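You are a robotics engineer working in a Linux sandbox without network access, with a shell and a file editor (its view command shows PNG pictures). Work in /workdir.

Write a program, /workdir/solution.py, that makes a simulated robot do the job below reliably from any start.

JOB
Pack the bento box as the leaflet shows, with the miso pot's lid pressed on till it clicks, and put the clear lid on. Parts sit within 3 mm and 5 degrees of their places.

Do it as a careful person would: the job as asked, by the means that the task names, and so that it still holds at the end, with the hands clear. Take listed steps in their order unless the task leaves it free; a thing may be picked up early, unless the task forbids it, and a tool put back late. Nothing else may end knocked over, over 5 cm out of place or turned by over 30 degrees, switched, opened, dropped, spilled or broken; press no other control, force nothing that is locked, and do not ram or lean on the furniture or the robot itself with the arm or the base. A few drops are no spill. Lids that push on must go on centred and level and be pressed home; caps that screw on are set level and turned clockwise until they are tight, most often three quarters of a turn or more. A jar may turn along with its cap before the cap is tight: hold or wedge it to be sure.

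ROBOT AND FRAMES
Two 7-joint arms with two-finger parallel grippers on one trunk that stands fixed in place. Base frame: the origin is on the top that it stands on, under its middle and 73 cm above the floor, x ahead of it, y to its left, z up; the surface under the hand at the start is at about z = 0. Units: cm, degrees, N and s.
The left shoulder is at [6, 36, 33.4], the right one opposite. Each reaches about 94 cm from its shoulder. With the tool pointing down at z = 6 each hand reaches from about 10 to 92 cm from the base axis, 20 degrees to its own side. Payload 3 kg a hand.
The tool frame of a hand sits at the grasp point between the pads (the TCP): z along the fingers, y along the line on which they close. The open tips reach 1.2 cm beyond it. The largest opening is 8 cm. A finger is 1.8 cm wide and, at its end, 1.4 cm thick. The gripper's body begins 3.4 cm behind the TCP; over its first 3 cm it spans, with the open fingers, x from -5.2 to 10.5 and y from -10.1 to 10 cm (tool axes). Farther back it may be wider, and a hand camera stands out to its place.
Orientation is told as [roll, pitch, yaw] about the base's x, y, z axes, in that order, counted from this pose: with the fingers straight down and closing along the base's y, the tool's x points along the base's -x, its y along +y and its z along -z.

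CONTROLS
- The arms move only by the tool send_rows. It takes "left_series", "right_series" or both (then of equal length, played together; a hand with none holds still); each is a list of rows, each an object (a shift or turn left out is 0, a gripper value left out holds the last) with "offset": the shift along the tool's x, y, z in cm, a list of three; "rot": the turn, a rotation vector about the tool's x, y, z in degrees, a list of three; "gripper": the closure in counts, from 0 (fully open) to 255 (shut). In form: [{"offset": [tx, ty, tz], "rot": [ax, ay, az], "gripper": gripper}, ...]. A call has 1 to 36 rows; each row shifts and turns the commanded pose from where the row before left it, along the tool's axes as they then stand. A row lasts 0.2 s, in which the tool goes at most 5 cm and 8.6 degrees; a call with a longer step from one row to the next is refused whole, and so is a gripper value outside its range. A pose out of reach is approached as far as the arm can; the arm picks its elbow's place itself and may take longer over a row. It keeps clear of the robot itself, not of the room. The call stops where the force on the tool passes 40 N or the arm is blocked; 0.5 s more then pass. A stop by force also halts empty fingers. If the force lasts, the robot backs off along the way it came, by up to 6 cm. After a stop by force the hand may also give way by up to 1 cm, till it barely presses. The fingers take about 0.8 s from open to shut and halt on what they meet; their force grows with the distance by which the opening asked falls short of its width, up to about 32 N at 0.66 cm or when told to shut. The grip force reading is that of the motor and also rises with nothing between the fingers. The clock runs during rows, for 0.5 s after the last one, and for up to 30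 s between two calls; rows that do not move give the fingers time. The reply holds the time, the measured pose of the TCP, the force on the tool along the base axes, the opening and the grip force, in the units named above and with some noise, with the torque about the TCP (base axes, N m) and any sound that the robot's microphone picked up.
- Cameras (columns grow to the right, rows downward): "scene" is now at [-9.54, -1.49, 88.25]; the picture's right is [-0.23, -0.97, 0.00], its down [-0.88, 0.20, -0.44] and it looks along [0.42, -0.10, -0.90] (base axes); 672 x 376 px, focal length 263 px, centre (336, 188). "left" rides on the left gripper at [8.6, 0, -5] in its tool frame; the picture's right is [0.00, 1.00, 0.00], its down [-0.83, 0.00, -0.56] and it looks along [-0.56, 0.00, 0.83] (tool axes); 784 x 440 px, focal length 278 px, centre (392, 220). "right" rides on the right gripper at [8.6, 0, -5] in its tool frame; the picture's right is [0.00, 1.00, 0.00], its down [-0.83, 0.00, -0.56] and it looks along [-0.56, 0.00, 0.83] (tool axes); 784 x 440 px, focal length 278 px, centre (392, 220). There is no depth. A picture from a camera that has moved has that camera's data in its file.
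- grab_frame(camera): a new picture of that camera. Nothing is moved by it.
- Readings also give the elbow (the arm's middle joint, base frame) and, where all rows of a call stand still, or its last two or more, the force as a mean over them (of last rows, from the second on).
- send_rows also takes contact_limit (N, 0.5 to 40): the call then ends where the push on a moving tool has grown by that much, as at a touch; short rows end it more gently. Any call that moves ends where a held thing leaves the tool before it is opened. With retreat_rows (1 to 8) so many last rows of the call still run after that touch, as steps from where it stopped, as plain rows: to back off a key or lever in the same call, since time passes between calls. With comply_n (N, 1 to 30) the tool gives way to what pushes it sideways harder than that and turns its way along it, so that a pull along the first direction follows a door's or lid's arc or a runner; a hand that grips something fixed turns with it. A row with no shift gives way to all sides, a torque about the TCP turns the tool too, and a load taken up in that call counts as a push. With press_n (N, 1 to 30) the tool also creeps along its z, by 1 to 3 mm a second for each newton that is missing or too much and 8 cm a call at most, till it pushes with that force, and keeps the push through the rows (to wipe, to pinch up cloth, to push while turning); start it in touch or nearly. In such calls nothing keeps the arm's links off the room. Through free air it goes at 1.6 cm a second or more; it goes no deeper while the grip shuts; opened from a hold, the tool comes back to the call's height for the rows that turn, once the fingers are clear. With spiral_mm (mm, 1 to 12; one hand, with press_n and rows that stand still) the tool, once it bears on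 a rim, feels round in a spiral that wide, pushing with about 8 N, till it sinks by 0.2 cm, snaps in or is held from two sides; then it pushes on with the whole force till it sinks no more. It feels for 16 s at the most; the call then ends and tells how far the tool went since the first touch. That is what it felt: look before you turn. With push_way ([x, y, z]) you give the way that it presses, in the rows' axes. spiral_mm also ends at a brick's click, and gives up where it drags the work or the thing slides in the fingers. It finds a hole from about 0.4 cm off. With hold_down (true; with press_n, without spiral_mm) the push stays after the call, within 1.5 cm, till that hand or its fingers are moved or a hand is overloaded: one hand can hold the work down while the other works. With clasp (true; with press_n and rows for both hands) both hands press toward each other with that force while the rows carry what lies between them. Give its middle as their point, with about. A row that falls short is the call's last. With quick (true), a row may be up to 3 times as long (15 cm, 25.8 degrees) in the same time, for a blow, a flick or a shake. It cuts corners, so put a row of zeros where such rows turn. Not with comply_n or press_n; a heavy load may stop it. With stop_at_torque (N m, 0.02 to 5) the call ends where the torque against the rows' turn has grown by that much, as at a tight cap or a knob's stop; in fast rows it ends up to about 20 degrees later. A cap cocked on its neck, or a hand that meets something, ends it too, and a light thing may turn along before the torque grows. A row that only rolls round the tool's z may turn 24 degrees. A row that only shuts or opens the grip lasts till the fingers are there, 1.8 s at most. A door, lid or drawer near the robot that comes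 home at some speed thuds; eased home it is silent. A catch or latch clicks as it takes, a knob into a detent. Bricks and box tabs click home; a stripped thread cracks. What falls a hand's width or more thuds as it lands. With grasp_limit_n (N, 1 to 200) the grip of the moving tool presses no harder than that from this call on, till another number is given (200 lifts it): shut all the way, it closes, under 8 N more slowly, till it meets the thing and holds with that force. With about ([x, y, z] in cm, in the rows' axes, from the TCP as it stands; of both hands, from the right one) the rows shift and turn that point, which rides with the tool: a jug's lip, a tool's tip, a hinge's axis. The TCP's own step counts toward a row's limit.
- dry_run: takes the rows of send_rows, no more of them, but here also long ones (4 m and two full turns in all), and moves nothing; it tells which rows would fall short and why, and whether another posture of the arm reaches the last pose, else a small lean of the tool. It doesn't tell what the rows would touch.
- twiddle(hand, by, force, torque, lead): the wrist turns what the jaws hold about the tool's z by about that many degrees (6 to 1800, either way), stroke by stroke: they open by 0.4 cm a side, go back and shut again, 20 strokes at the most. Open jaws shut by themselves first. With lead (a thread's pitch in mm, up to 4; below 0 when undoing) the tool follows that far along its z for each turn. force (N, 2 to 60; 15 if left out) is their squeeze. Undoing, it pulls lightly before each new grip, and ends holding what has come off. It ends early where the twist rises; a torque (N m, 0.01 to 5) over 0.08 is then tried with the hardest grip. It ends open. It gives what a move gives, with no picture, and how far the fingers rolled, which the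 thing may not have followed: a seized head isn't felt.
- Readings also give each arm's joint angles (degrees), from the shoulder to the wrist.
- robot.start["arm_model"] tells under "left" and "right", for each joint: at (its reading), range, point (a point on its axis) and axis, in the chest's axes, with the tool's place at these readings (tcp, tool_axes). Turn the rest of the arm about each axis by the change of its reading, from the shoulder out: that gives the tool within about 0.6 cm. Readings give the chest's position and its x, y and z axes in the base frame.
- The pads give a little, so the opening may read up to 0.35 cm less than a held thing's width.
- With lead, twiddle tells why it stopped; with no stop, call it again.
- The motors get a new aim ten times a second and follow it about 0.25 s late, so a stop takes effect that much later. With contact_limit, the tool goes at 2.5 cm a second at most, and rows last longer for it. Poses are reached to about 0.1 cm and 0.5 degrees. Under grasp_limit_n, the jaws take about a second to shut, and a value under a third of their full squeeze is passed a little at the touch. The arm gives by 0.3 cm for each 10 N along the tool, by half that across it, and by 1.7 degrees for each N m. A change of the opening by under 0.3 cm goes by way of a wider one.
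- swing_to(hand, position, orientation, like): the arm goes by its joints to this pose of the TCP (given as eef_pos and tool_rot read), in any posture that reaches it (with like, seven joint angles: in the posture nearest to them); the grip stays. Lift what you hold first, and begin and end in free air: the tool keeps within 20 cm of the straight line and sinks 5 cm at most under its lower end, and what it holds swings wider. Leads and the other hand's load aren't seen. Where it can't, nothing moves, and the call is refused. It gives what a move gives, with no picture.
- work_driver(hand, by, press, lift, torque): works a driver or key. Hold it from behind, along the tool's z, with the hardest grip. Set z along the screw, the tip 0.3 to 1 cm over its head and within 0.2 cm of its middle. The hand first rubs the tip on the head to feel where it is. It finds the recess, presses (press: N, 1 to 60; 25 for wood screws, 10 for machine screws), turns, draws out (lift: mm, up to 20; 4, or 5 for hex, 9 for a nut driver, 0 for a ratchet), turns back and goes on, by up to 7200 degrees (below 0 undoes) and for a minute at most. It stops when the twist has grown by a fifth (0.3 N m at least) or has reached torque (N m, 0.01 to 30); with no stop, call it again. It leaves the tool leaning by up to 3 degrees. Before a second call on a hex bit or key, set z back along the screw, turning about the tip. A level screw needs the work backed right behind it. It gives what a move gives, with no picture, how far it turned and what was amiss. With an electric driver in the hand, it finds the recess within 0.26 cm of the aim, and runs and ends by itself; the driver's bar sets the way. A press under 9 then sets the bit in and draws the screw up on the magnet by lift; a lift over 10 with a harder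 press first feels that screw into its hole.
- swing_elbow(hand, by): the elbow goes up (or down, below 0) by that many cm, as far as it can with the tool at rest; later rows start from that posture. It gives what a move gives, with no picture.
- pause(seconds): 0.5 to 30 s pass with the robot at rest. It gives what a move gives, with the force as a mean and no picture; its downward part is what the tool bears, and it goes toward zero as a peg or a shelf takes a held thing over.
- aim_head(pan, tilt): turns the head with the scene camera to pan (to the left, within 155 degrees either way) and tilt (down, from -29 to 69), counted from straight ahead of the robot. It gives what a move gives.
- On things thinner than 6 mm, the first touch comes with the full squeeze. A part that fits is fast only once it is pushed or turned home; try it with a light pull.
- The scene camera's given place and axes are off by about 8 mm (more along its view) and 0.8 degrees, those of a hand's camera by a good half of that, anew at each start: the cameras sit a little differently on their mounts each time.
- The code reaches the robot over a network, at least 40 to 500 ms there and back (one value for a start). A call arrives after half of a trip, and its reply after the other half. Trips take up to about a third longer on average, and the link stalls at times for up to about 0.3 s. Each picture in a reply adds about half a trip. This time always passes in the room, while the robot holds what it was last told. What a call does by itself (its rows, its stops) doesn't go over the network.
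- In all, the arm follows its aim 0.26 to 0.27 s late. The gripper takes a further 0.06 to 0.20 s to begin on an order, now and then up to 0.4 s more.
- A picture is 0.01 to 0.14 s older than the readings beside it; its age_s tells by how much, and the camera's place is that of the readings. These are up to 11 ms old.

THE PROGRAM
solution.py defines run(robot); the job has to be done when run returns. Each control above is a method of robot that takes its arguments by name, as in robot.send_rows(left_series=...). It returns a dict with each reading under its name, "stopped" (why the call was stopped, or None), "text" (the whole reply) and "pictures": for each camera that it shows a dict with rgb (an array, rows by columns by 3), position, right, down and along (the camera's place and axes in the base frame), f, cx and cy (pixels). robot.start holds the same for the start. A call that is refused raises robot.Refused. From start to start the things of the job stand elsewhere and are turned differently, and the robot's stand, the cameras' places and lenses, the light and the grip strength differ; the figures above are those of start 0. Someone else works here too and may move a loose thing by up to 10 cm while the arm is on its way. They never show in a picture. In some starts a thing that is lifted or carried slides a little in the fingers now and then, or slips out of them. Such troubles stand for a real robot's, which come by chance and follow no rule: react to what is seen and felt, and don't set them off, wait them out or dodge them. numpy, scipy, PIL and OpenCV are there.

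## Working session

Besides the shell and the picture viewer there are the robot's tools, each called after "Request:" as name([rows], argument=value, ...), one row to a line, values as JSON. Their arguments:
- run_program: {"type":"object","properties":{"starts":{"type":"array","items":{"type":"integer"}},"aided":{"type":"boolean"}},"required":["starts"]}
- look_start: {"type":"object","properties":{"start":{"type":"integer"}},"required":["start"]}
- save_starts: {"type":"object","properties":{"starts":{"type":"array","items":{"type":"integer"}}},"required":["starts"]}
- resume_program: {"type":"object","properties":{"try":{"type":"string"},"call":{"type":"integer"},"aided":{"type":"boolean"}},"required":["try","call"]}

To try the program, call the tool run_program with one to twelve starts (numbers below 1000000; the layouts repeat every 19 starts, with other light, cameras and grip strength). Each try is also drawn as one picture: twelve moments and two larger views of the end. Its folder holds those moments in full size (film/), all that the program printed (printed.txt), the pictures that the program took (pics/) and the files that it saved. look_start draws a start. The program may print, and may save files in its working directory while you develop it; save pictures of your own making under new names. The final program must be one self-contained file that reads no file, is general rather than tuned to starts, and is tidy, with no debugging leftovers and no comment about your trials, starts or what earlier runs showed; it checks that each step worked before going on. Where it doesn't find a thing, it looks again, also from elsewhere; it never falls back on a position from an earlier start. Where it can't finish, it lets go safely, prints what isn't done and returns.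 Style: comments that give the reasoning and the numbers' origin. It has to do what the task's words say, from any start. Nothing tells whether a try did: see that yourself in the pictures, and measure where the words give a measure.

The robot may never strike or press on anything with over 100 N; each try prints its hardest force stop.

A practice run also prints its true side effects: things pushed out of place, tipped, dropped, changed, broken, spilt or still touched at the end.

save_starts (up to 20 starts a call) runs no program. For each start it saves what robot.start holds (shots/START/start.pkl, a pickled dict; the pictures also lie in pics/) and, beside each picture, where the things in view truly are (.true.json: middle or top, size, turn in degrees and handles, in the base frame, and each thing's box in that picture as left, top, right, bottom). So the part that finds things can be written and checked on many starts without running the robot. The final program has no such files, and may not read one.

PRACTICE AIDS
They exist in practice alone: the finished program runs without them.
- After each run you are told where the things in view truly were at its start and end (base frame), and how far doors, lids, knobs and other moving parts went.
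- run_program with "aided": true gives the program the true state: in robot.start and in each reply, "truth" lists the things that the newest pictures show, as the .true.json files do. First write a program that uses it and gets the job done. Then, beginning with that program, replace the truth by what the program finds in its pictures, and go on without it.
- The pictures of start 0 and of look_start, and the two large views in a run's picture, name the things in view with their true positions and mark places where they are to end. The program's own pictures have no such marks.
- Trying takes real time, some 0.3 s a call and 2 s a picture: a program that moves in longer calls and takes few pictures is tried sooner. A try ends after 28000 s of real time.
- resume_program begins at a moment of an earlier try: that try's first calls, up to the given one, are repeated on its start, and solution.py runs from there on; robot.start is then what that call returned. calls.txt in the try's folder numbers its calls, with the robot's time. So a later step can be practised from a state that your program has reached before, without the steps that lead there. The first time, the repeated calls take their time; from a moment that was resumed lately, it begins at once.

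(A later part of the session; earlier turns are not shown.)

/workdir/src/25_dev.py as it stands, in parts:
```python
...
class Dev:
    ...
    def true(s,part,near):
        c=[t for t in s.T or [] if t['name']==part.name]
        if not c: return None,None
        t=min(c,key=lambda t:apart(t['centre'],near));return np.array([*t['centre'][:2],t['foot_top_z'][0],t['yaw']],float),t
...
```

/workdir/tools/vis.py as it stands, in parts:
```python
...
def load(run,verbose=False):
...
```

```bash
cd /workdir && cat src/22_tumbled.py && cat src/25_dev.py && cat /tmp/exp_rec.py && cat build.sh && cat tools/ed.py
```

```text
# ------------------------------------------------------------------ seeing what has tumbled

def loft(rings, *paints):
    """A surface through rings of points, with the colour of each strip between two of them."""
    return np.array(rings, np.float32), paints * ((len(rings) - 1) // len(paints))


def lathed(profile, *paints):
    return loft([ring(width, width, z)[::3] for width, z in profile], *paints)


def frame_ring(a, b, z, counts):
    """Points spread along a rectangle, so many on each side and on each end."""
    corners = np.array([[a, b, 0], [-a, b, 0], [-a, -b, 0], [a, -b, 0], [a, b, 0]]) / 2 + [0, 0, z]
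    return np.vstack([np.linspace(p, q, count, endpoint=False)
                      for p, q, count in zip(corners, corners[1:], counts * 2)])


def bar(length, width, low, high, paint):
    """An upright plate, as sections along its length."""
    stops = np.linspace(-length / 2, length / 2, int(length / 1.7) + 1)
    sections = [(0, 0, stops[0]), *((width, high - low, x) for x in stops), (0, 0, stops[-1])]
    return loft([frame_ring(*section, (1, 4))[:, [2, 0, 1]] + [0, 0, (low + high) / 2] for section in sections], paint)


def globe(width, height, paint):
    angles = np.radians(np.arange(-90, 91, 30))
    return lathed(zip(width * np.cos(angles), height / 2 * (1 + np.sin(angles))), paint)


def can(bottom, top, height):
    return [(0, 0), (0.6 * bottom, 0), (bottom, 0), ((bottom + top) / 2, height / 2),
            (top, height), (0.6 * top, height), (0, height)]


# Each thing's whole surface, by which it is known however it lies.
SOLIDS = {
    BOX: [loft([frame_ring(24.4 - inset, 18.4 - inset, z, (16, 12)) for inset, z in (
        (0.5, 0), (0.3, 1.6), (0.1, 3.2), (0, RIM), (0.8, RIM), (0.8, 3.3), (0.8, 1.9), (0.8, FLOOR))], 'dark')],
    SHEET: [loft([[[x, LEAN * z, z] for x in np.linspace(-21, 21, 9)] for z in np.linspace(0, 26.2, 9)], 'print')],
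    LONG_DIVIDER: [bar(23.4, 0.4, 0, 3.8, 'lacquer')],
    SHORT_DIVIDER: [bar(17.4, 0.4, 0, 3.8, 'lacquer')],
    RICE: [loft([ring(width, width, y, width / 4)[1::3][::-1, [0, 2, 1]] + [0, 0, 1.5] for width, y in (
        (0, -2.45), (2.0, -2.4), (2.85, -2.0), (2.85, -1), (2.9, 0), (2.85, 1), (2.85, 2.0), (2.0, 2.4), (0, 2.45))],
        *['white'] * 3, 'black', 'black', *['white'] * 3)],
    OMELETTE: [loft([ring(3.15 * k, 4.75 * k, z, 1.17 * k)[1::3] for k, z in can(1, 1, 2.36)], 'egg')],
    GREEN_CUP: [lathed(can(3.9, 4.7, 2.05), 'green')],
    ORANGE_CUP: [lathed(can(3.9, 4.7, 2.05), 'orange')],
    MEATBALL: [globe(3.0, 2.9, 'meat')],
    TOMATO: [globe(2.8, 2.65, 'scarlet')],
    SUSHI: [lathed(can(2.95, 2.95, 2.56), 'filling', 'white', 'black', 'black', 'white', 'filling')],
    POT: [lathed([(0, 0), (2.7, 0), (2.75, 1.0), (2.75, 1.9), (2.35, 2.58), (2.0, 2.58), (0, 2.58)],
                 *['china'] * 5, 'brown')],
    POT_LID: [lathed(can(3.06, 3.06, 1.05), 'cobalt')],
    CLEAR_LID: [loft([frame_ring(25.4 - inset, 19.4 - inset, z, (8, 6))
                      for inset, z in ((0, 0), (0, 1.3), (0.8, 1.3), (0.8, 0), (0, 0))], 'dark'),
                bar(6.0, 1.2, 1.3, 3.3, 'dark')],
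}
# These look the same upside down but for the marks on one face: whether that is the upper one.
MARKED = {OMELETTE: True, SUSHI: True, POT_LID: False}
# The match above which a thing is taken to be there, if not 0.55: midway between true and false ones.
FAINT = {MEATBALL: 0.3, CLEAR_LID: 0.3, LONG_DIVIDER: 0.35, SHORT_DIVIDER: 0.35}
RANDOM = np.random.default_rng(0)


def contrast(a, b):
    """How plainly colours differ, from 0 to 1; a sixth in brightness is plain."""
    return np.minimum(np.linalg.norm(a - b, axis=-1) / (np.abs(a + b) + 0.1).sum(-1) / 0.05, 1)


class Clues:
    """What a picture has to tell about a part, once the known things are accounted for.

    Each of its maps has three layers: how much a pixel is of the part's colour, how much
    it counts (not at all where a known thing of that colour is), and the known things' distance.
    """

    def __init__(self, view, part, known):
        self.view, faces = view, []
        for thing in known:
            for rings, paints in SOLIDS[thing.part]:
                here = placed(thing.pose, rings)
                there = np.roll(here, -1, 1)
                quads = np.stack([here[:-1], there[:-1], there[1:], here[1:]], 2)
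                distances = np.linalg.norm(quads - view.position, axis=3).max(2)
                faces += [(distances[k, n], paints[k], quads[k, n])
                          for k, n in np.argwhere(((quads - view.position) @ view.axes[2]).min(2) > 1)]
        names = sorted({paint for _, paint, _ in faces})
        distance, painted = np.full_like(view.clear, 999), np.full_like(view.clear, -1)
        for far, paint, quad in sorted(faces, key=lambda face: -face[0]):
            corners = np.round(view.project(quad)).astype(np.int32)
            cv2.fillConvexPoly(distance, corners, far)
            cv2.fillConvexPoly(painted, corners, names.index(paint))
        explained = sum(view.paint(paint) * cv2.dilate(np.uint8(painted == k), np.ones((5, 5)))
                        for k, paint in enumerate(names)).clip(0, 1)
        shares = {paint: view.paint(paint) for _, paints in SOLIDS[part] for paint in paints}
        shares['any'] = np.max(list(shares.values()), axis=0)
        self.maps = {paint: np.dstack([share * (1 - explained) * view.clear, (1 - share * explained) * view.clear,
                                       distance]).astype(np.float32) for paint, share in shares.items()}
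        # Nor does an edge tell anything where a known thing has one.
        self.maps['any'][cv2.morphologyEx(painted, cv2.MORPH_GRADIENT, np.ones((5, 5))) > 0, :2] = 0
        steps = cv2.morphologyEx(view.rgb, cv2.MORPH_GRADIENT, np.ones((5, 5)))
        self.maps['edge'] = self.maps['any'].copy()
        self.maps['edge'][..., 0] *= contrast(view.rgb, view.rgb - steps)

    def read(self, paint, pixels, distances):
        """The first two layers at these pixels, or nothing where a known thing is nearer."""
        layers = self.view.sample_many(self.maps[paint], pixels.reshape(-1, 2)).reshape(*distances.shape, 3)
        return np.moveaxis(layers[..., :2], -1, 0) * (distances < layers[..., 2] + 0.3)

    def tally(self, points, paints, slack):
        """Counts (agreeing, visible, all) for each of many placings of a loft (placing, ring, point).

        They are given first for the faces' colours, then for a step in colour within `slack` cm of the outline.
        """
        view, counts = self.view, np.zeros((2, 3, len(points)))
        distances = np.linalg.norm(points - view.position, axis=3)
        here = view.project(points).astype(np.float32)
        there = np.roll(here, -1, 2)
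        up, across = there[:, 1:] - here[:, :-1], here[:, 1:] - there[:, :-1]
        areas = np.maximum(across[..., 0] * up[..., 1] - across[..., 1] * up[..., 0], 0)
        middles = (here[:, 1:] + here[:, :-1] + there[:, 1:] + there[:, :-1]) / 4
        for k, paint in enumerate(paints):
            agreeing, visible = self.read(paint, middles[:, k], (distances[:, k] + distances[:, k + 1]) / 2)
            counts[0] += (np.array([agreeing, visible, np.ones_like(visible)]) * areas[:, k]).sum(2)
        # The outline runs between the faces that are turned to the camera and the others.
        shown = (areas > 0).astype(np.int8)
        for start, end, side in ((here[:, 1:-1], there[:, 1:-1], shown[:, 1:] - shown[:, :-1]),
                                 (here[:, 1:], here[:, :-1], shown - np.roll(shown, 1, 2))):
            on = np.nonzero(side)
            middle, step, distance = (start[on] + end[on]) / 2, end[on] - start[on], distances[:, 1:][on]
            length = np.hypot(*step.T) + 1e-6
            inward = step[:, ::-1] * [1, -1] * (side[on] * np.maximum(slack * view.focal / distance, 1) / length)[:, None]
            inner, outer = (view.sample_many(view.rgb, middle + k * inward) for k in (1, -1))
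            (own, visible), (beyond, _) = (self.read('any', middle + k * inward, distance) for k in (1, -1))
            agreeing = own * contrast(inner, outer) * (1 - 0.4 * beyond)
            counts[1] += [np.bincount(on[0], weights * length, len(points)) for weights in (agreeing, visible, 1)]
        return counts


def surface(part, pose):
    return placed(pose, SOLIDS[part][0][0].reshape(-1, 3))


def about_middle(part, middle, turn):
    """The pose of a thing with its middle there and this attitude."""
    return np.append(middle - turn.apply([0, 0, part.size[2] / 2]), turn.as_euler('ZYX', degrees=True))


def rolled(part, pose, angle, axis='x'):
    return about_middle(part, middle_of(part, pose), attitude(pose) * Rotation.from_euler(axis, angle, degrees=True))


def guesses(clues, part, near, radius):
    """Attitudes and middles of a part, strewn over the pixels of its colours."""
    large, (length, _, height) = part.large, part.size
    spots = near[:2] + RANDOM.uniform(-1, 1, (400000, 2)) * (radius + length / 2)
    spots = np.c_[spots, RANDOM.uniform(0.2, 6.0 + 2 * large, len(spots))]
    seen = np.mean([clue.read('edge' if large else 'any', clue.view.project(spots), np.zeros(len(spots)))[0]
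                    for clue in clues], axis=0) ** 4 + 1e-9
    spots = RANDOM.choice(spots, 24000 if large else 4000, p=seen / seen.sum())
    if not large:
        return Rotation.random(len(spots), RANDOM), spots
    # A long thing lies nearly level (a divider on any of its sides), and the spot is anywhere on its edges.
    angles = np.c_[RANDOM.uniform(-180, 180, len(spots)), RANDOM.normal(0, 8, (len(spots), 2))]
    angles[:, 2] += 90 * (part in DIVIDERS) * RANDOM.integers(0, 2, len(spots))
    turns, points = Rotation.from_euler('ZYX', angles, degrees=True), surface(part, np.zeros(4))
    edges = points[(points[:, 2] < 0.1) | (points[:, 2] > points[:, 2].max() - 0.1)]
    middles = spots - turns.apply(RANDOM.choice(edges, len(spots)) - [0, 0, height / 2])
    within = (np.hypot(*(middles[:, :2] - near[:2]).T) < radius) & (middles[:, 2] > 0)
    return turns[within], middles[within]


def match(clues, part, turns, middles, slack):
    """How well each of many guesses agrees with the pictures: 1 at best.

    The outline counts the more, the nearer the guesses have come; for a divider, which is
    as red as the box's floor, it alone counts. In doubt, a thing lies low.
    """
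    scores, turns = [], turns.as_matrix().transpose(0, 2, 1)
    for rings, paints in SOLIDS[part]:
        points = (rings.reshape(-1, 3) - [0, 0, part.size[2] / 2]) @ turns + middles[:, None]
        counts = sum(clue.tally(points.reshape(-1, *rings.shape), paints, slack) for clue in clues)
        colour, edges = counts[:, 0] / np.maximum(counts[:, 1], 0.6 * counts[:, 2] + 1e-6)
        sunk = np.maximum(-0.15 - points[..., 2].min(1), 0)
        scores.append(edges + (0.2 + slack) * (colour - edges) * (part not in DIVIDERS) - 0.3 * sunk)
    return np.mean(scores, axis=0) - 0.03 * (middles[:, 2] - 2)


def climb(clues, part, turns, middles, free=1):
    """(match, pose) of the best guess, after all have climbed by ever smaller random steps.

    `free` scales the steps along and about the thing's own axes. The worse guesses are given up on the way.
    """
    size = np.array(part.size)
    scores = np.concatenate([match(clues, part, turns[k:k + 1000], middles[k:k + 1000], 0.4)
                             for k in range(0, len(middles), 1000)])
    # A turn moves the thing's far ends by as much as a shift does.
    scale = np.r_[1, 1, 1, 2 / np.hypot(size[[1, 2, 0]], size[[2, 0, 1]])] * free
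    for step, keep in zip(np.geomspace(0.7, 0.04, 36), np.geomspace(200, 6, 36).astype(int)):
        parents = np.argsort(-scores)[:keep]
        keep, brood = len(parents), 700 // keep + 2
        moves = RANDOM.normal(0, step * scale, (keep, brood, 6)) * (RANDOM.random((keep, brood, 6)) < 0.5)
        moves[:, 0] = 0
        moves, parents = moves.reshape(-1, 6), np.repeat(parents, brood)
        middles = middles[parents] + turns[parents].apply(moves[:, :3])
        turns = turns[parents] * Rotation.from_rotvec(moves[:, 3:])
        scores = match(clues, part, turns, middles, np.clip(step, 0.1, 0.4))
        fittest = scores.reshape(keep, brood).argmax(1) + brood * np.arange(keep)
        turns, middles, scores = turns[fittest], middles[fittest], scores[fittest]
    best = int(scores.argmax())
    return scores[best], about_middle(part, middles[best], turns[best])


def refine(clues, part, pose, free):
    return climb(clues, part, Rotation.concatenate([attitude(pose)] * 3), np.tile(middle_of(part, pose), (3, 1)), free)


def best_pose(clues, part, near, radius):
    """(match, pose) of the likeliest way in which a part lies within `radius` of a place.

    Of the poses that have the same outline, it is the most upright, unless a divider's slot tells.
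    """
    score, pose = climb(clues, part, *guesses(clues, part, near, radius))
    if part in DIVIDERS:
        slotted = by_slot(clues, part, pose)
        if slotted is not None:
            score, pose = refine(clues, part, slotted, [0, 1, 1, 1, 1, 1])
            slotted = by_slot(clues, part, pose)
        if slotted is not None:
            return score, slotted
        score *= 0.65
    if part in BALLS:
        return score, about_middle(part, middle_of(part, pose), attitude([0, 0, 0, -90]))
    angles = (0, 90, 180, 270) if part is RICE else (0, 180) if part in (*MARKED, *DIVIDERS) else (0,)
    return score, min((rolled(part, pose, angle, 'y') for angle in angles), key=tilt)


def by_slot(clues, part, pose):
    """A divider's pose set right by the slot in its middle. None if that does not show.

    The long divider has it in its upper half, the short one in its lower half.
    """
    shifts, plainness = np.arange(-0.7, 0.7, 0.05 / part.size[0]) * part.size[0], 0
    for clue in clues:
        ray = attitude(pose).inv().apply(clue.view.position - pose[:3])
        grid = np.meshgrid([0.5, 0.8, 1.1, 1.4, 2.4, 2.7, 3.0, 3.3], shifts, indexing='ij')
        points = placed(pose, np.stack([grid[1], 0 * grid[0], grid[0]], -1))
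        pixels = clue.view.project(points)
        visible = clue.read('lacquer', pixels, np.linalg.norm(points - clue.view.position, axis=2))[1]
        colours = clue.view.sample(clue.view.rgb, pixels).reshape(2, 4, -1, 3).mean(1)
        steps = (np.linalg.norm(colours - np.roll(colours, k, 1), axis=2) for k in (11, -11))
        notch = np.minimum(*steps) / (colours.sum(2).mean() + 0.1) * visible.reshape(2, 4, -1).mean(1)
        # Glare crosses both halves.
        plainness += (notch - notch[::-1]) * abs(ray[1]) / np.linalg.norm(ray) / len(clues)
    plainness = gaussian_filter1d(plainness, 3)
    # A slot comes to 0.07 or more, chance to 0.02.
    if plainness.max() < 0.04:
        return None
    upper, k = np.unravel_index(plainness.argmax(), plainness.shape)
    pose = np.append(placed(pose, [shifts[k], 0, 0]), pose[3:])
    return rolled(part, pose, 180 * (upper != (part is LONG_DIVIDER)))


def is_marked(view, part, pose):
    """Whether the upper face shows dark lines: grains of rice, an omelette's spiral, a lid's hollow.

    These darken a tenth of it by 6 % or more; on a plain face it is under 3 %.
    """
    x, y = np.mgrid[-1.4:1.41:0.04, -1.4:1.41:0.04]
    face = placed(pose, np.stack([x, y, 0 * x + part.size[2]], -1))
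    light = np.log(view.sample(view.rgb, view.project(face)).sum(2) + 0.01)
    lines = cv2.morphologyEx(light, cv2.MORPH_BLACKHAT, cv2.getStructuringElement(cv2.MORPH_ELLIPSE, (7, 7)))
    return np.percentile(lines[disc(0.8 * (part is not OMELETTE), 1.2)(x, y)], 90) > 0.04
import pickle,sys,traceback
np.set_printoptions(suppress=True,precision=2,linewidth=250)
TRACE=open('trace.txt','w',buffering=1)
NOTES=open('notes.txt','w',buffering=1)
def note(*a): print(*[('%.2f'%x if isinstance(x,float) else x) for x in a if x is not None],file=NOTES)
class Dev:
    def __init__(s): s.log=[];s.T=None;s.tag=None;s.calls=0;s.clock=0
    def wrap(s,robot):
        class R:
            Refused=robot.Refused;start=robot.start
            def __getattr__(_,n):
                def call(**k):
                    s.calls+=1;r=getattr(robot,n)(**k);s.clock=r.get('clock',s.clock)
                    try:
                        fr=[x.name for x in traceback.extract_stack()[-8:-1] if x.name not in('_send','move','<listcomp>','<genexpr>')][-3:];me=sys._getframe(1).f_locals.get('self');me=me if isinstance(me,Arm) else me.arm;sd=me.side
                        if n=='dry_run': print(s.calls,n,sd,'/'.join(fr),r['text'][:600].replace('\n',' | '),file=TRACE)
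                        elif n!='grab_frame':
                            at=np.r_[r[sd+'_eef_pos'],r[sd+'_tool_rot'][::-1]];e=at-me.aim;e[3]=wrap(e[3])
                            print(s.calls,'t%.0f'%s.clock,n[:5],sd[0],'/'.join(fr),'n%d'%len(k.get(sd+'_series',[])),'at',at.round(1),'e',e,'o%.2f'%r[sd+'_opening'],'F',np.round(r[sd+'_wrist_force'],1),'J',np.round(r[sd+'_joint angles']).astype(int),s.extra(r,300),file=TRACE)
                    except Exception as x: print(s.calls,n,'trace failed',repr(x),file=TRACE)
                    if n=='grab_frame':
                        s.T=r.get('truth');f=sys._getframe(1);P=f.f_locals['self'];a=P.arm
                        names=[x.name for x in traceback.extract_stack()[-6:-1] if x.name not in('look','look_from','look_down_on','<listcomp>','mark')]
                        s.log.append(dict(tag=s.tag or names[-1],side=a.side,truth=s.T or [],at=a.at,opening=a.opening,holding=a.holding,mount=P.mounts.get(a.side),box=P.box,call=s.calls,colour=P.colours.get(a.side),things=[(t.part.name,t.pose.copy()) for t in P.things]));s.tag=None
                        pickle.dump(s.log,open('log.pkl','wb'));note('   [pic %d call %d t %.0f %s]'%(len(s.log)-1,s.calls,s.clock,s.log[-1]['tag']))
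                    elif 'heard' in r.get('text','') or (r.get('stopped') and 'as much as was asked' not in r.get('text','')): note('   <%d>'%s.calls,s.extra(r))
                    return r
                return call
        return R()
    def extra(s,a,n=110):
        t=a['text'] if isinstance(a,dict) else a.text
        return ' | '.join(l[:n].replace('; the commanded pose is now the measured one','') for l in t.split('\n') if not l.startswith(('left','right','chest','head','clock','truth','stops so far')))
    def true(s,part,near):
        c=[t for t in s.T or [] if t['name']==part.name]
        if not c: return None,None
        t=min(c,key=lambda t:apart(t['centre'],near));return np.array([*t['centre'][:2],t['foot_top_z'][0],t['yaw']],float),t
    def error(s,part,pose):
        p,t=s.true(part,pose)
        if p is None: return None
        e=pose-p;e[3]=wrap(e[3],part.period) if part.period else 0
        return 'err %s'%e+(' tilt %d'%t['tilt'] if t['tilt']>1 else '')
    def slide(s,arm,part,held):
        p,t=s.true(part,arm.at)
        if p is None: return None
        e=relative(arm.at[:4],p)-held;e[3]=wrap(e[3],part.period) if part.period else 0
        return 'slide %s tilt %d'%(e,t['tilt'])
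    def result(s,part,pose,place,box):
        p,t=s.true(part,pose);b,_=s.true(BOX,pose)
        if p is None or b is None: return None
        b[3]=-90+wrap(b[3]+90,180);b[3]=np.clip(box[3],b[3]-.5,b[3]+.5);e=relative(b,p)-place;e[3]=wrap(e[3],part.period) if part.period else 0
        return '%s tilt %d top %.1f'%(e,t['tilt'],t['foot_top_z'][1])
    def lying(s,part,near):
        c=[t for t in s.T or [] if t['name']==part.name]
        if not c: return None
        t=min(c,key=lambda t:apart(t['centre'],near));return 'true %s yaw %d tilt %d'%(t['centre'],t['yaw'],t['tilt'])
    def mark(s,P,tag): s.tag=tag;P.look()
DEV=Dev()




ODDS = dict(small=0.25, divider=0.3, lid=0.3)
LEANING = 0.5
class Dropper(Packer):
    def carry(self, part, held, place, put):
        arm, rng = self.arm, self.rng
        odds = ODDS['divider' if part in DIVIDERS else 'lid' if part is CLEAR_LID else 'small']
        key = (part, tuple(np.round(place[:2] / 2)))
        first = key not in self.done
        self.done.add(key)
        if not first or rng.random() > odds: return super().carry(part, held, place, put)
        height = RIM + (4.0 if part is CLEAR_LID else 1.3) - held[2]
        self.lift(height)
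        tool = tool_to_put(compose(self.box, place), held, put)
        rows = arm._rows(arm.route(arm.aim, raised(tool, height), height), 1.5, 6.5)
        k = int(len(rows) * rng.uniform(0.05, 1)) + 1
        poses = [p.copy() for _, p in rows[:k + 3]]
        if not part.large and rng.random() < LEANING:
            lean = np.array([0, 0, 0, 0, rng.uniform(-30, 45), rng.uniform(-18, 18)])
            for i, p in enumerate(poses):
                p += lean * min(1, (i + 1) / k)
                p[2] += 1.5 * min(1, (i + 1) / k)
                p[:] = arm.eased(p)
        if k > 1: arm.move(*poses[:k - 1], step=1.6)
        arm.holding = False
        note('   INJECT', part.name, arm.at)
        arm.move(*(poses[k - 1:] or [arm.aim]), step=1.6, opening=min(arm.opening + 1.0, 8))
        return None


def run(robot):
    seed = int(abs(sum(robot.start['right_wrist_force']) * 1000 + robot.start['left_eef_pos'][0] * 100 + robot.start['right_eef_pos'][1]*100))
    robot = DEV.wrap(robot)
    packer = Dropper(robot); packer.rng = np.random.default_rng(seed); packer.done = set()
    try:
        packer.pack()
    except (Trouble, robot.Refused) as trouble:
        print('Stopped:', trouble)
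    except Exception:
        print(traceback.format_exc()[-900:])
    packer.withdraw()
#!/bin/bash
cd /workdir
if [ "$1" = final ]; then cat src/00_head.py src/10_arm.py src/20_vision.py src/22_tumbled.py src/30_job.py | grep -v '# DEV$' > solution.py
else cat src/00_head.py src/10_arm.py src/20_vision.py src/22_tumbled.py src/25_dev.py src/30_job.py $1 > solution.py; fi
(cd /tmp && python3 -c "import runpy;runpy.run_path('/workdir/solution.py')"); python3 -m pyflakes solution.py 2>/dev/null | head
def sub(f,a,b,n=1):
    s=open(f).read();assert s.count(a)>=1,(f,a);open(f,'w').write(s.replace(a,b) if n==0 else s.replace(a,b,n))
def between(f,a,b,new):
    s=open(f).read();i=s.index(a);j=s.index(b,i) if b else len(s);open(f,'w').write(s[:i]+new+s[j:])
T='/workdir/src/22_tumbled.py'
H,A,V,J,D=['/workdir/src/%s.py'%n for n in ('00_head','10_arm','20_vision','30_job','25_dev')]
```

```bash
cd /workdir && cat /tmp/t.py; echo ------; cat tools/sum.sh; echo -----; cat tools/rec.sh; ls tools; ls; ls runs 2>/dev/null | tail -30
```

```text
import runpy,numpy as np,pickle,os,re,glob
os.chdir('/tmp')
M=runpy.run_path('/workdir/solution.py');globals().update(M)
class R: start=pickle.load(open(glob.glob('/workdir/shots/*/start.pkl')[0],'rb'))
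run='/workdir/runs/041_start29'
L=pickle.load(open(run+'/log.pkl','rb'));PARTS={p.name:p for p,_ in LEAFLET}
l=[l for l in L if l['tag']=='free_spots'][1]
P=Packer(R);P.box=l['box'];P.things=[Thing(PARTS[n],p) for n,p in l['things']];P.arm=P.arms['right']
m=[x for x in open(run+'/notes.txt') if x.startswith('leaflet')][-1]
for a in P.arms.values(): a.leaflet=np.array(re.search(r'\[(.*?)\]',m)[1].split(),float)
goal=compose(P.box,np.array([-9.6,4.5,.5,0]))
for t in P.things: print(t.part.name,t.pose)
t=[t for t in P.things if t.part is RICE and apart(t.pose,[40.4,21])<1][0];P.things.remove(t)
for s in ([40.5,21,0,P.box[3]],t.pose,[40.29,18.01,0,98.85],[40.5,18,0,P.box[3]]):
    print(s,[(w[0].arm.side,w[0].tool,w[0].opening,round(P.effort(*w))) for w in P.direct_ways(Thing(RICE,np.array(s,float)),goal) if P.effort(*w)<1e9])
for s in ([40.5,21,0,P.box[3]],[40.4,21,0,P.box[3]],[40.3,21,0,P.box[3]]):
    t=Thing(RICE,np.array(s,float));ob=P.obstacles(t)
    tool=np.r_[s[:2],3.3,s[3]+180,0,0];print([round(clearance(tool,5+sp,ob),2) for sp in (1.4,.8,.45)],[(g.arm.side,g.tool[3],g.opening) for a in P.arms.values() for g in P.grips(a,t,(0,),.9)])
print([ (n,p) for n,p in [l for l in L if l['tag']=='free_spots'][0]['things'] if n.startswith('green')], [l for l in L if l['tag']=='free_spots'][0]['box'])
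------
#!/bin/bash
# one-screen summary of a batch: events and worst true errors at the review
for d in /workdir/runs/$1_start*; do echo "== $(basename $d) $(cat $d/printed.txt 2>/dev/null | head -3)"
python3 - $d <<'P'
import sys,re,numpy as np
N=open(sys.argv[1]+'/notes.txt').read().split('\n');part='';ev=[];rev=False;res=[]
for n in N:
    if n.startswith('BRING'): part=n[6:].split(' [')[0];side=re.search(r'(left|right)',n)[1][0];ev.append((part,side,[]))
    if n.startswith('REVIEW'): rev=True;res=[];ev.append(('REVIEW','',[]))
    for k in ('HAND OVER','DRAG','LOST','MISSED','BLOCKED','PUT BACK','NO NUDGE','NUDGE','PINCH','FIND','lid touch','aside 0.','aside -','   no ','passed its limit','RIGHTING'):
        if k in n and ev: ev[-1][2].append(k.strip());break
    m=re.match(r'RESULT (.+?) (\[.*)?true \[(.*?)\] tilt (\d+)',n)
    if m and rev: v=[float(x) for x in m[3].split()];res.append((m[1],round(float(np.hypot(*v[:2])),2),abs(v[3]),int(m[4])))
print('  ','; '.join('%s(%s) %s'%(p,s,','.join(e)) for p,s,e in ev if e and e!=['lid touch']))
if res: print('   worst',sorted(res,key=lambda r:-r[1])[:3],'turn',max(r[2] for r in res),'tilt',max(r[3] for r in res))
P
done
-----
#!/bin/bash
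# the story of each mishap in a run
grep -E "BRING|RIGHTING|FIND|LOST|LIES|examine|DRAG|search|MISSED|PUT BACK|BLOCKED|   found|HAND OVER|INJECT|REVIEW|NO NUDGE" /workdir/runs/$1/notes.txt | awk '/^BRING/{ if (n>0) printf "%s", buf; buf=$0 "\n"; n=($0 ~ /fetch|rescue/); next} {buf=buf $0 "\n"; if ($0 !~ /REVIEW/) n++} END{ if (n>0) printf "%s", buf}' | sed -E 's/ +/ /g' | cut -c1-${2:-190}
ba.py
ball.py
brief.sh
drops.py
ed.py
evalfit.py
geo.py
kin.py
mont.py
rec.sh
runlog.py
state.py
sum.sh
vis.py
vis2.py
build.sh
dev
pics
runs
shots
solution.py
src
src_v1
src_v2
start0
tools
view
038_start40
038_start41
039_start42
039_start43
039_start44
039_start45
039_start46
039_start47
039_start48
039_start49
040_start100
040_start20
040_start21
040_start22
040_start23
040_start25
040_start26
040_start27
040_start28
040_start29
040_start30
040_start31
041_start21
041_start25
041_start29
041_start32
041_start33
041_start34
041_start35
041_start36
```

```bash
cd /workdir && cp -r src /tmp/src_before_042 && for d in runs/041_start* runs/040_start*; do if grep -q DRAG $d/notes.txt; then echo "== $d"; grep -E "DRAG|LIES|NO NUDGE|examine" $d/notes.txt | sed -E 's/ +/ /g' | grep -B2 -A2 DRAG | grep -vE "^--|LIES" | cut -c1-170 | head -14; fi; done
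```

```text
== runs/041_start21
 examine short divider 0.96 [ 44.85 -23.06 0.66] [-129.28 -0.01 -109.21] tilt 109 true [44.8, -23.1, 0.8] yaw -129 tilt 108
 DRAG short divider [ 44.85 -23.06 0.66] [ 1.88 -0.68] 45
 examine short divider 0.86 [ 45.84 -23.35 0.21] [-131.32 0. -85.27] tilt 85 true [45.9, -23.4, 0.2] yaw -131 tilt 90
== runs/041_start29
 examine sushi roll 0.74 [34.53 12.13 2.04] [-175.15 -1.43 -85.11] tilt 85 true [34.4, 12.2, 2.0] yaw 2 tilt 90
 DRAG sushi roll [34.53 12.13 2.04] [-1. -1.73] 90
 examine sushi roll 0.80 [33.92 11.35 2. ] [-166.58 70.95 -71.22] tilt 84 true [33.9, 11.4, 2.0] yaw -3 tilt 90
 DRAG sushi roll [33.92 11.35 2. ] [0.35 1.97] 0
 examine sushi roll 0.81 [34.24 13.56 2. ] [ -0.73 11.89 -84.17] tilt 84 true [34.2, 13.5, 2.0] yaw -3 tilt 90
== runs/041_start32
 DRAG long divider [ 48.92 -33.45 2.9 ] [2. 0.] 90
 DRAG long divider [ 49.76 -33.51 2.9 ] [2. 0.] 90
 DRAG long divider [ 50.38 -33.4 2.9 ] [2. 0.] 90
 DRAG long divider [ 50.99 -33.33 2.9 ] [2. 0.] 90
 DRAG long divider [ 51.64 -33.32 2.9 ] [ 1.88 -0.68] 90
 DRAG long divider [ 51.75 -33.28 2.9 ] [ 1.88 -0.68] 90
 DRAG long divider [ 51.78 -33.39 2.9 ] [ 1.88 -0.68] 90
 DRAG long divider [ 51.79 -33.42 2.9 ] [2. 0.] 90
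 DRAG long divider [ 51.79 -33.39 2.9 ] [ 1.88 -0.68] 90
 DRAG long divider [ 51.8 -33.42 2.9 ] [ 1.88 -0.68] 90
 DRAG long divider [ 51.82 -33.46 2.9 ] [2. 0.] 90
 DRAG long divider [ 51.82 -33.52 2.9 ] [2. 0.] 90
== runs/041_start34
 examine long divider 0.60 [35.36 -6. 3.37] [-90.14 -13.55 87.33] tilt 87 true [35.3, -6.0, 3.5] yaw -90 tilt 90
 DRAG long divider [35.36 -6. 3.37] [-1.88 0.68] 90
 examine long divider 0.57 [33.46 -5.24 3.23] [-90.04 -13.07 90.15] tilt 90 true [33.5, -5.3, 3.4] yaw -90 tilt 90
 examine cherry tomato 0.74 [33.87 7.85 2.11] [-90. 0. 0.] tilt 0 true [33.7, 7.9, 1.8] yaw 27 tilt 124
 DRAG cherry tomato [33.75 7.88 1.8 ] [0.35 1.97] -45
 NO NUDGE [33.76 7.83 5.53 42.7 -0.4 0.1 ]
 examine cherry tomato 0.85 [33.84 7.9 1.89] [-90. 0. 0.] tilt 0 true [33.8, 7.8, 1.8] yaw 27 tilt 124
 DRAG cherry tomato [33.86 7.91 1.8 ] [-0.35 1.97] -45
 NO NUDGE [33.99 7.93 5.52 42.6 0.2 -0.2 ]
 examine cherry tomato 0.84 [33.82 7.86 1.96] [-90. 0. 0.] tilt 0 true [33.8, 7.8, 1.8] yaw 27 tilt 124
 DRAG cherry tomato [33.78 7.92 1.8 ] [-0.35 1.97] -45
 NO NUDGE [33.8 7.95 5.5 42.7 0.1 0.1 ]
 examine cherry tomato 0.86 [33.84 7.9 1.86] [-90. 0. 0.] tilt 0 true [33.8, 7.8, 1.8] yaw 27 tilt 124
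 DRAG cherry tomato [33.81 7.9 1.8 ] [-0.35 1.97] -45
== runs/041_start35
 examine meatball 0.54 [35.38 -6.03 2.15] [-90. 0. 0.] tilt 0 true [35.6, -6.2, 2.4] yaw -174 tilt 79
 DRAG meatball [35.37 -5.98 2.15] [1.53 1.29] -45
 examine meatball 0.57 [36.52 -5.44 2.36] [-90. 0. 0.] tilt 0 true [36.6, -5.5, 2.4] yaw -166 tilt 67
 DRAG meatball [36.79 -5.49 1.9 ] [-2. 0.] 90
 NO NUDGE [ 36.8 -5.41 5.09 185.5 0.1 -0.2 ]
 examine meatball 0.58 [36.52 -5.35 2.17] [-90. 0. 0.] tilt 0 true [36.6, -5.5, 2.4] yaw -166 tilt 67
 DRAG meatball [36.77 -5.49 1.9 ] [-2. 0.] 90
 NO NUDGE [ 36.79 -5.6 5.08 185.6 -0.1 0.3 ]
 examine meatball 0.58 [36.47 -5.36 2.19] [-90. 0. 0.] tilt 0 true [36.6, -5.5, 2.4] yaw -166 tilt 67
 DRAG meatball [36.79 -5.49 1.9 ] [-2. 0.] 90
 examine meatball 0.68 [35.27 -5.39 2.28] [-90. 0. 0.] tilt 0 true [35.4, -5.5, 2.5] yaw -153 tilt 70
== runs/041_start36
 examine omelette slice 0.93 [30.06 0.87 2.35] [ 32.24 -48.04 -18.93] tilt 51 true [30.1, 0.9, 2.5] yaw 31 tilt 130
 DRAG omelette slice [30.06 0.87 2.35] [0.35 1.97] 0
 examine omelette slice 0.91 [30.74 1.29 1.56] [-160.49 9.08 -8.68] tilt 13 true [30.7, 1.3, 1.6] yaw 21 tilt 169
 examine orange side cup 0.86 [ 37.13 -23.24 2.7 ] [101.73 16.44 -78.34] tilt 79 true [37.1, -23.2, 2.6] yaw -97 tilt 79
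 DRAG orange side cup [ 37.13 -23.24 2.7 ] [-1.53 1.29] 90
 examine orange side cup 0.85 [ 37.58 -22.28 2.76] [133.05 50.46 -45.25] tilt 63 true [37.5, -22.3, 2.7] yaw -100 tilt 63
 DRAG orange side cup [ 37.58 -22.28 2.76] [-1.88 0.68] 90
 examine orange side cup 0.93 [ 37.52 -22.3 2.76] [-16.43 -59.78 20.75] tilt 62 true [37.5, -22.3, 2.7] yaw -101 tilt 62
 DRAG orange side cup [ 37.52 -22.3 2.76] [-1.88 0.68] 90
 examine orange side cup 0.84 [ 36.73 -23.19 2.64] [-60.27 -62.18 68.45] tilt 80 true [36.7, -23.2, 2.6] yaw -94 tilt 79
 DRAG orange side cup [ 36.73 -23.19 2.64] [-1. 1.73] 90
 examine orange side cup 0.84 [ 37.21 -22.13 2.53] [-55.38 -37.84 49.95] tilt 59 true [37.3, -22.1, 2.7] yaw -102 tilt 54
 DRAG orange side cup [ 37.21 -22.13 2.53] [-1.88 0.68] 90
 examine orange side cup 0.91 [ 37.37 -21.33 2.73] [ 76.09 -10.62 -47.59] tilt 48 true [37.3, -21.3, 2.7] yaw -99 tilt 49
== runs/040_start21
 DRAG cherry tomato [15.94 28.16 2.1 ] [-0.35 1.97] 0
 NO NUDGE [20.18 25.14 8.68 92.3 0.1 0.1 ]
 DRAG cherry tomato [15.88 28.15 2.1 ] [-0.35 1.97] 0
 NO NUDGE [19.52 24.85 8.67 92.6 -0.2 -0.2 ]
 DRAG cherry tomato [15.84 28.17 2.1 ] [-0.35 1.97] 0
 NO NUDGE [19.81 24.99 8.55 92.4 0.2 0. ]
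 DRAG cherry tomato [15.85 28.17 2.1 ] [-0.35 1.97] 0
 NO NUDGE [19.97 25.08 8.32 92.3 -0.1 0. ]
 DRAG cherry tomato [15.84 28.15 2.1 ] [-0.35 1.97] 0
 NO NUDGE [19.83 25.04 8.46 92.6 -0.1 0.3 ]
 DRAG cherry tomato [15.87 28.16 2.1 ] [-0.35 1.97] 0
 NO NUDGE [19.61 24.95 8.41 92.5 -0.1 0. ]
 DRAG cherry tomato [15.86 28.17 2.1 ] [-0.35 1.97] 0
 NO NUDGE [19.99 25.05 8.42 92.4 0.1 -0.2 ]
```

```bash
cd /workdir && python3 - <<'E'
import json,glob,numpy as np
for s in sorted(glob.glob('shots/*'))[:6]:
    f=glob.glob(s+'/pics/*scene*.true.json')
    if not f: print(s,glob.glob(s+'/*'));continue
    t=json.load(open(f[0]));t=t if isinstance(t,list) else t.get('things',t)
    d=[x for x in t if 'divider' in x['name']]
    if len(d)==2:
        a,b=[np.array(x['centre']) for x in d];y=np.radians(d[0]['yaw'])
        print(s,a,b,d[0]['yaw'],d[1]['yaw'],((a-b)[:2]@[np.cos(y),np.sin(y)]).round(2),((a-b)[:2]@[-np.sin(y),np.cos(y)]).round(2))
E
```

```text
shots/0 [ 47.5 -44.8   2.9] [ 44.4 -43.1   2.9] -118.0 -118.0 0.05 3.54
shots/1 [ 48.8 -35.5   2.9] [ 45.2 -35.7   2.9] -87.0 -87.0 -0.01 3.61
shots/10 [ 45.5 -22.7   2.9] [ 41.9 -23.    2.9] -84.0 -84.0 0.08 3.61
shots/11 [ 48.3 -36.3   2.9] [ 44.8 -35.9   2.9] -97.0 -97.0 -0.03 3.52
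shots/12 [ 50.  -37.1   2.9] [ 46.4 -37.3   2.9] -87.0 -87.0 -0.01 3.61
shots/13 [ 49.1 -33.5   2.9] [ 45.5 -33.5   2.9] -90.0 -90.0 0.0 3.6
```

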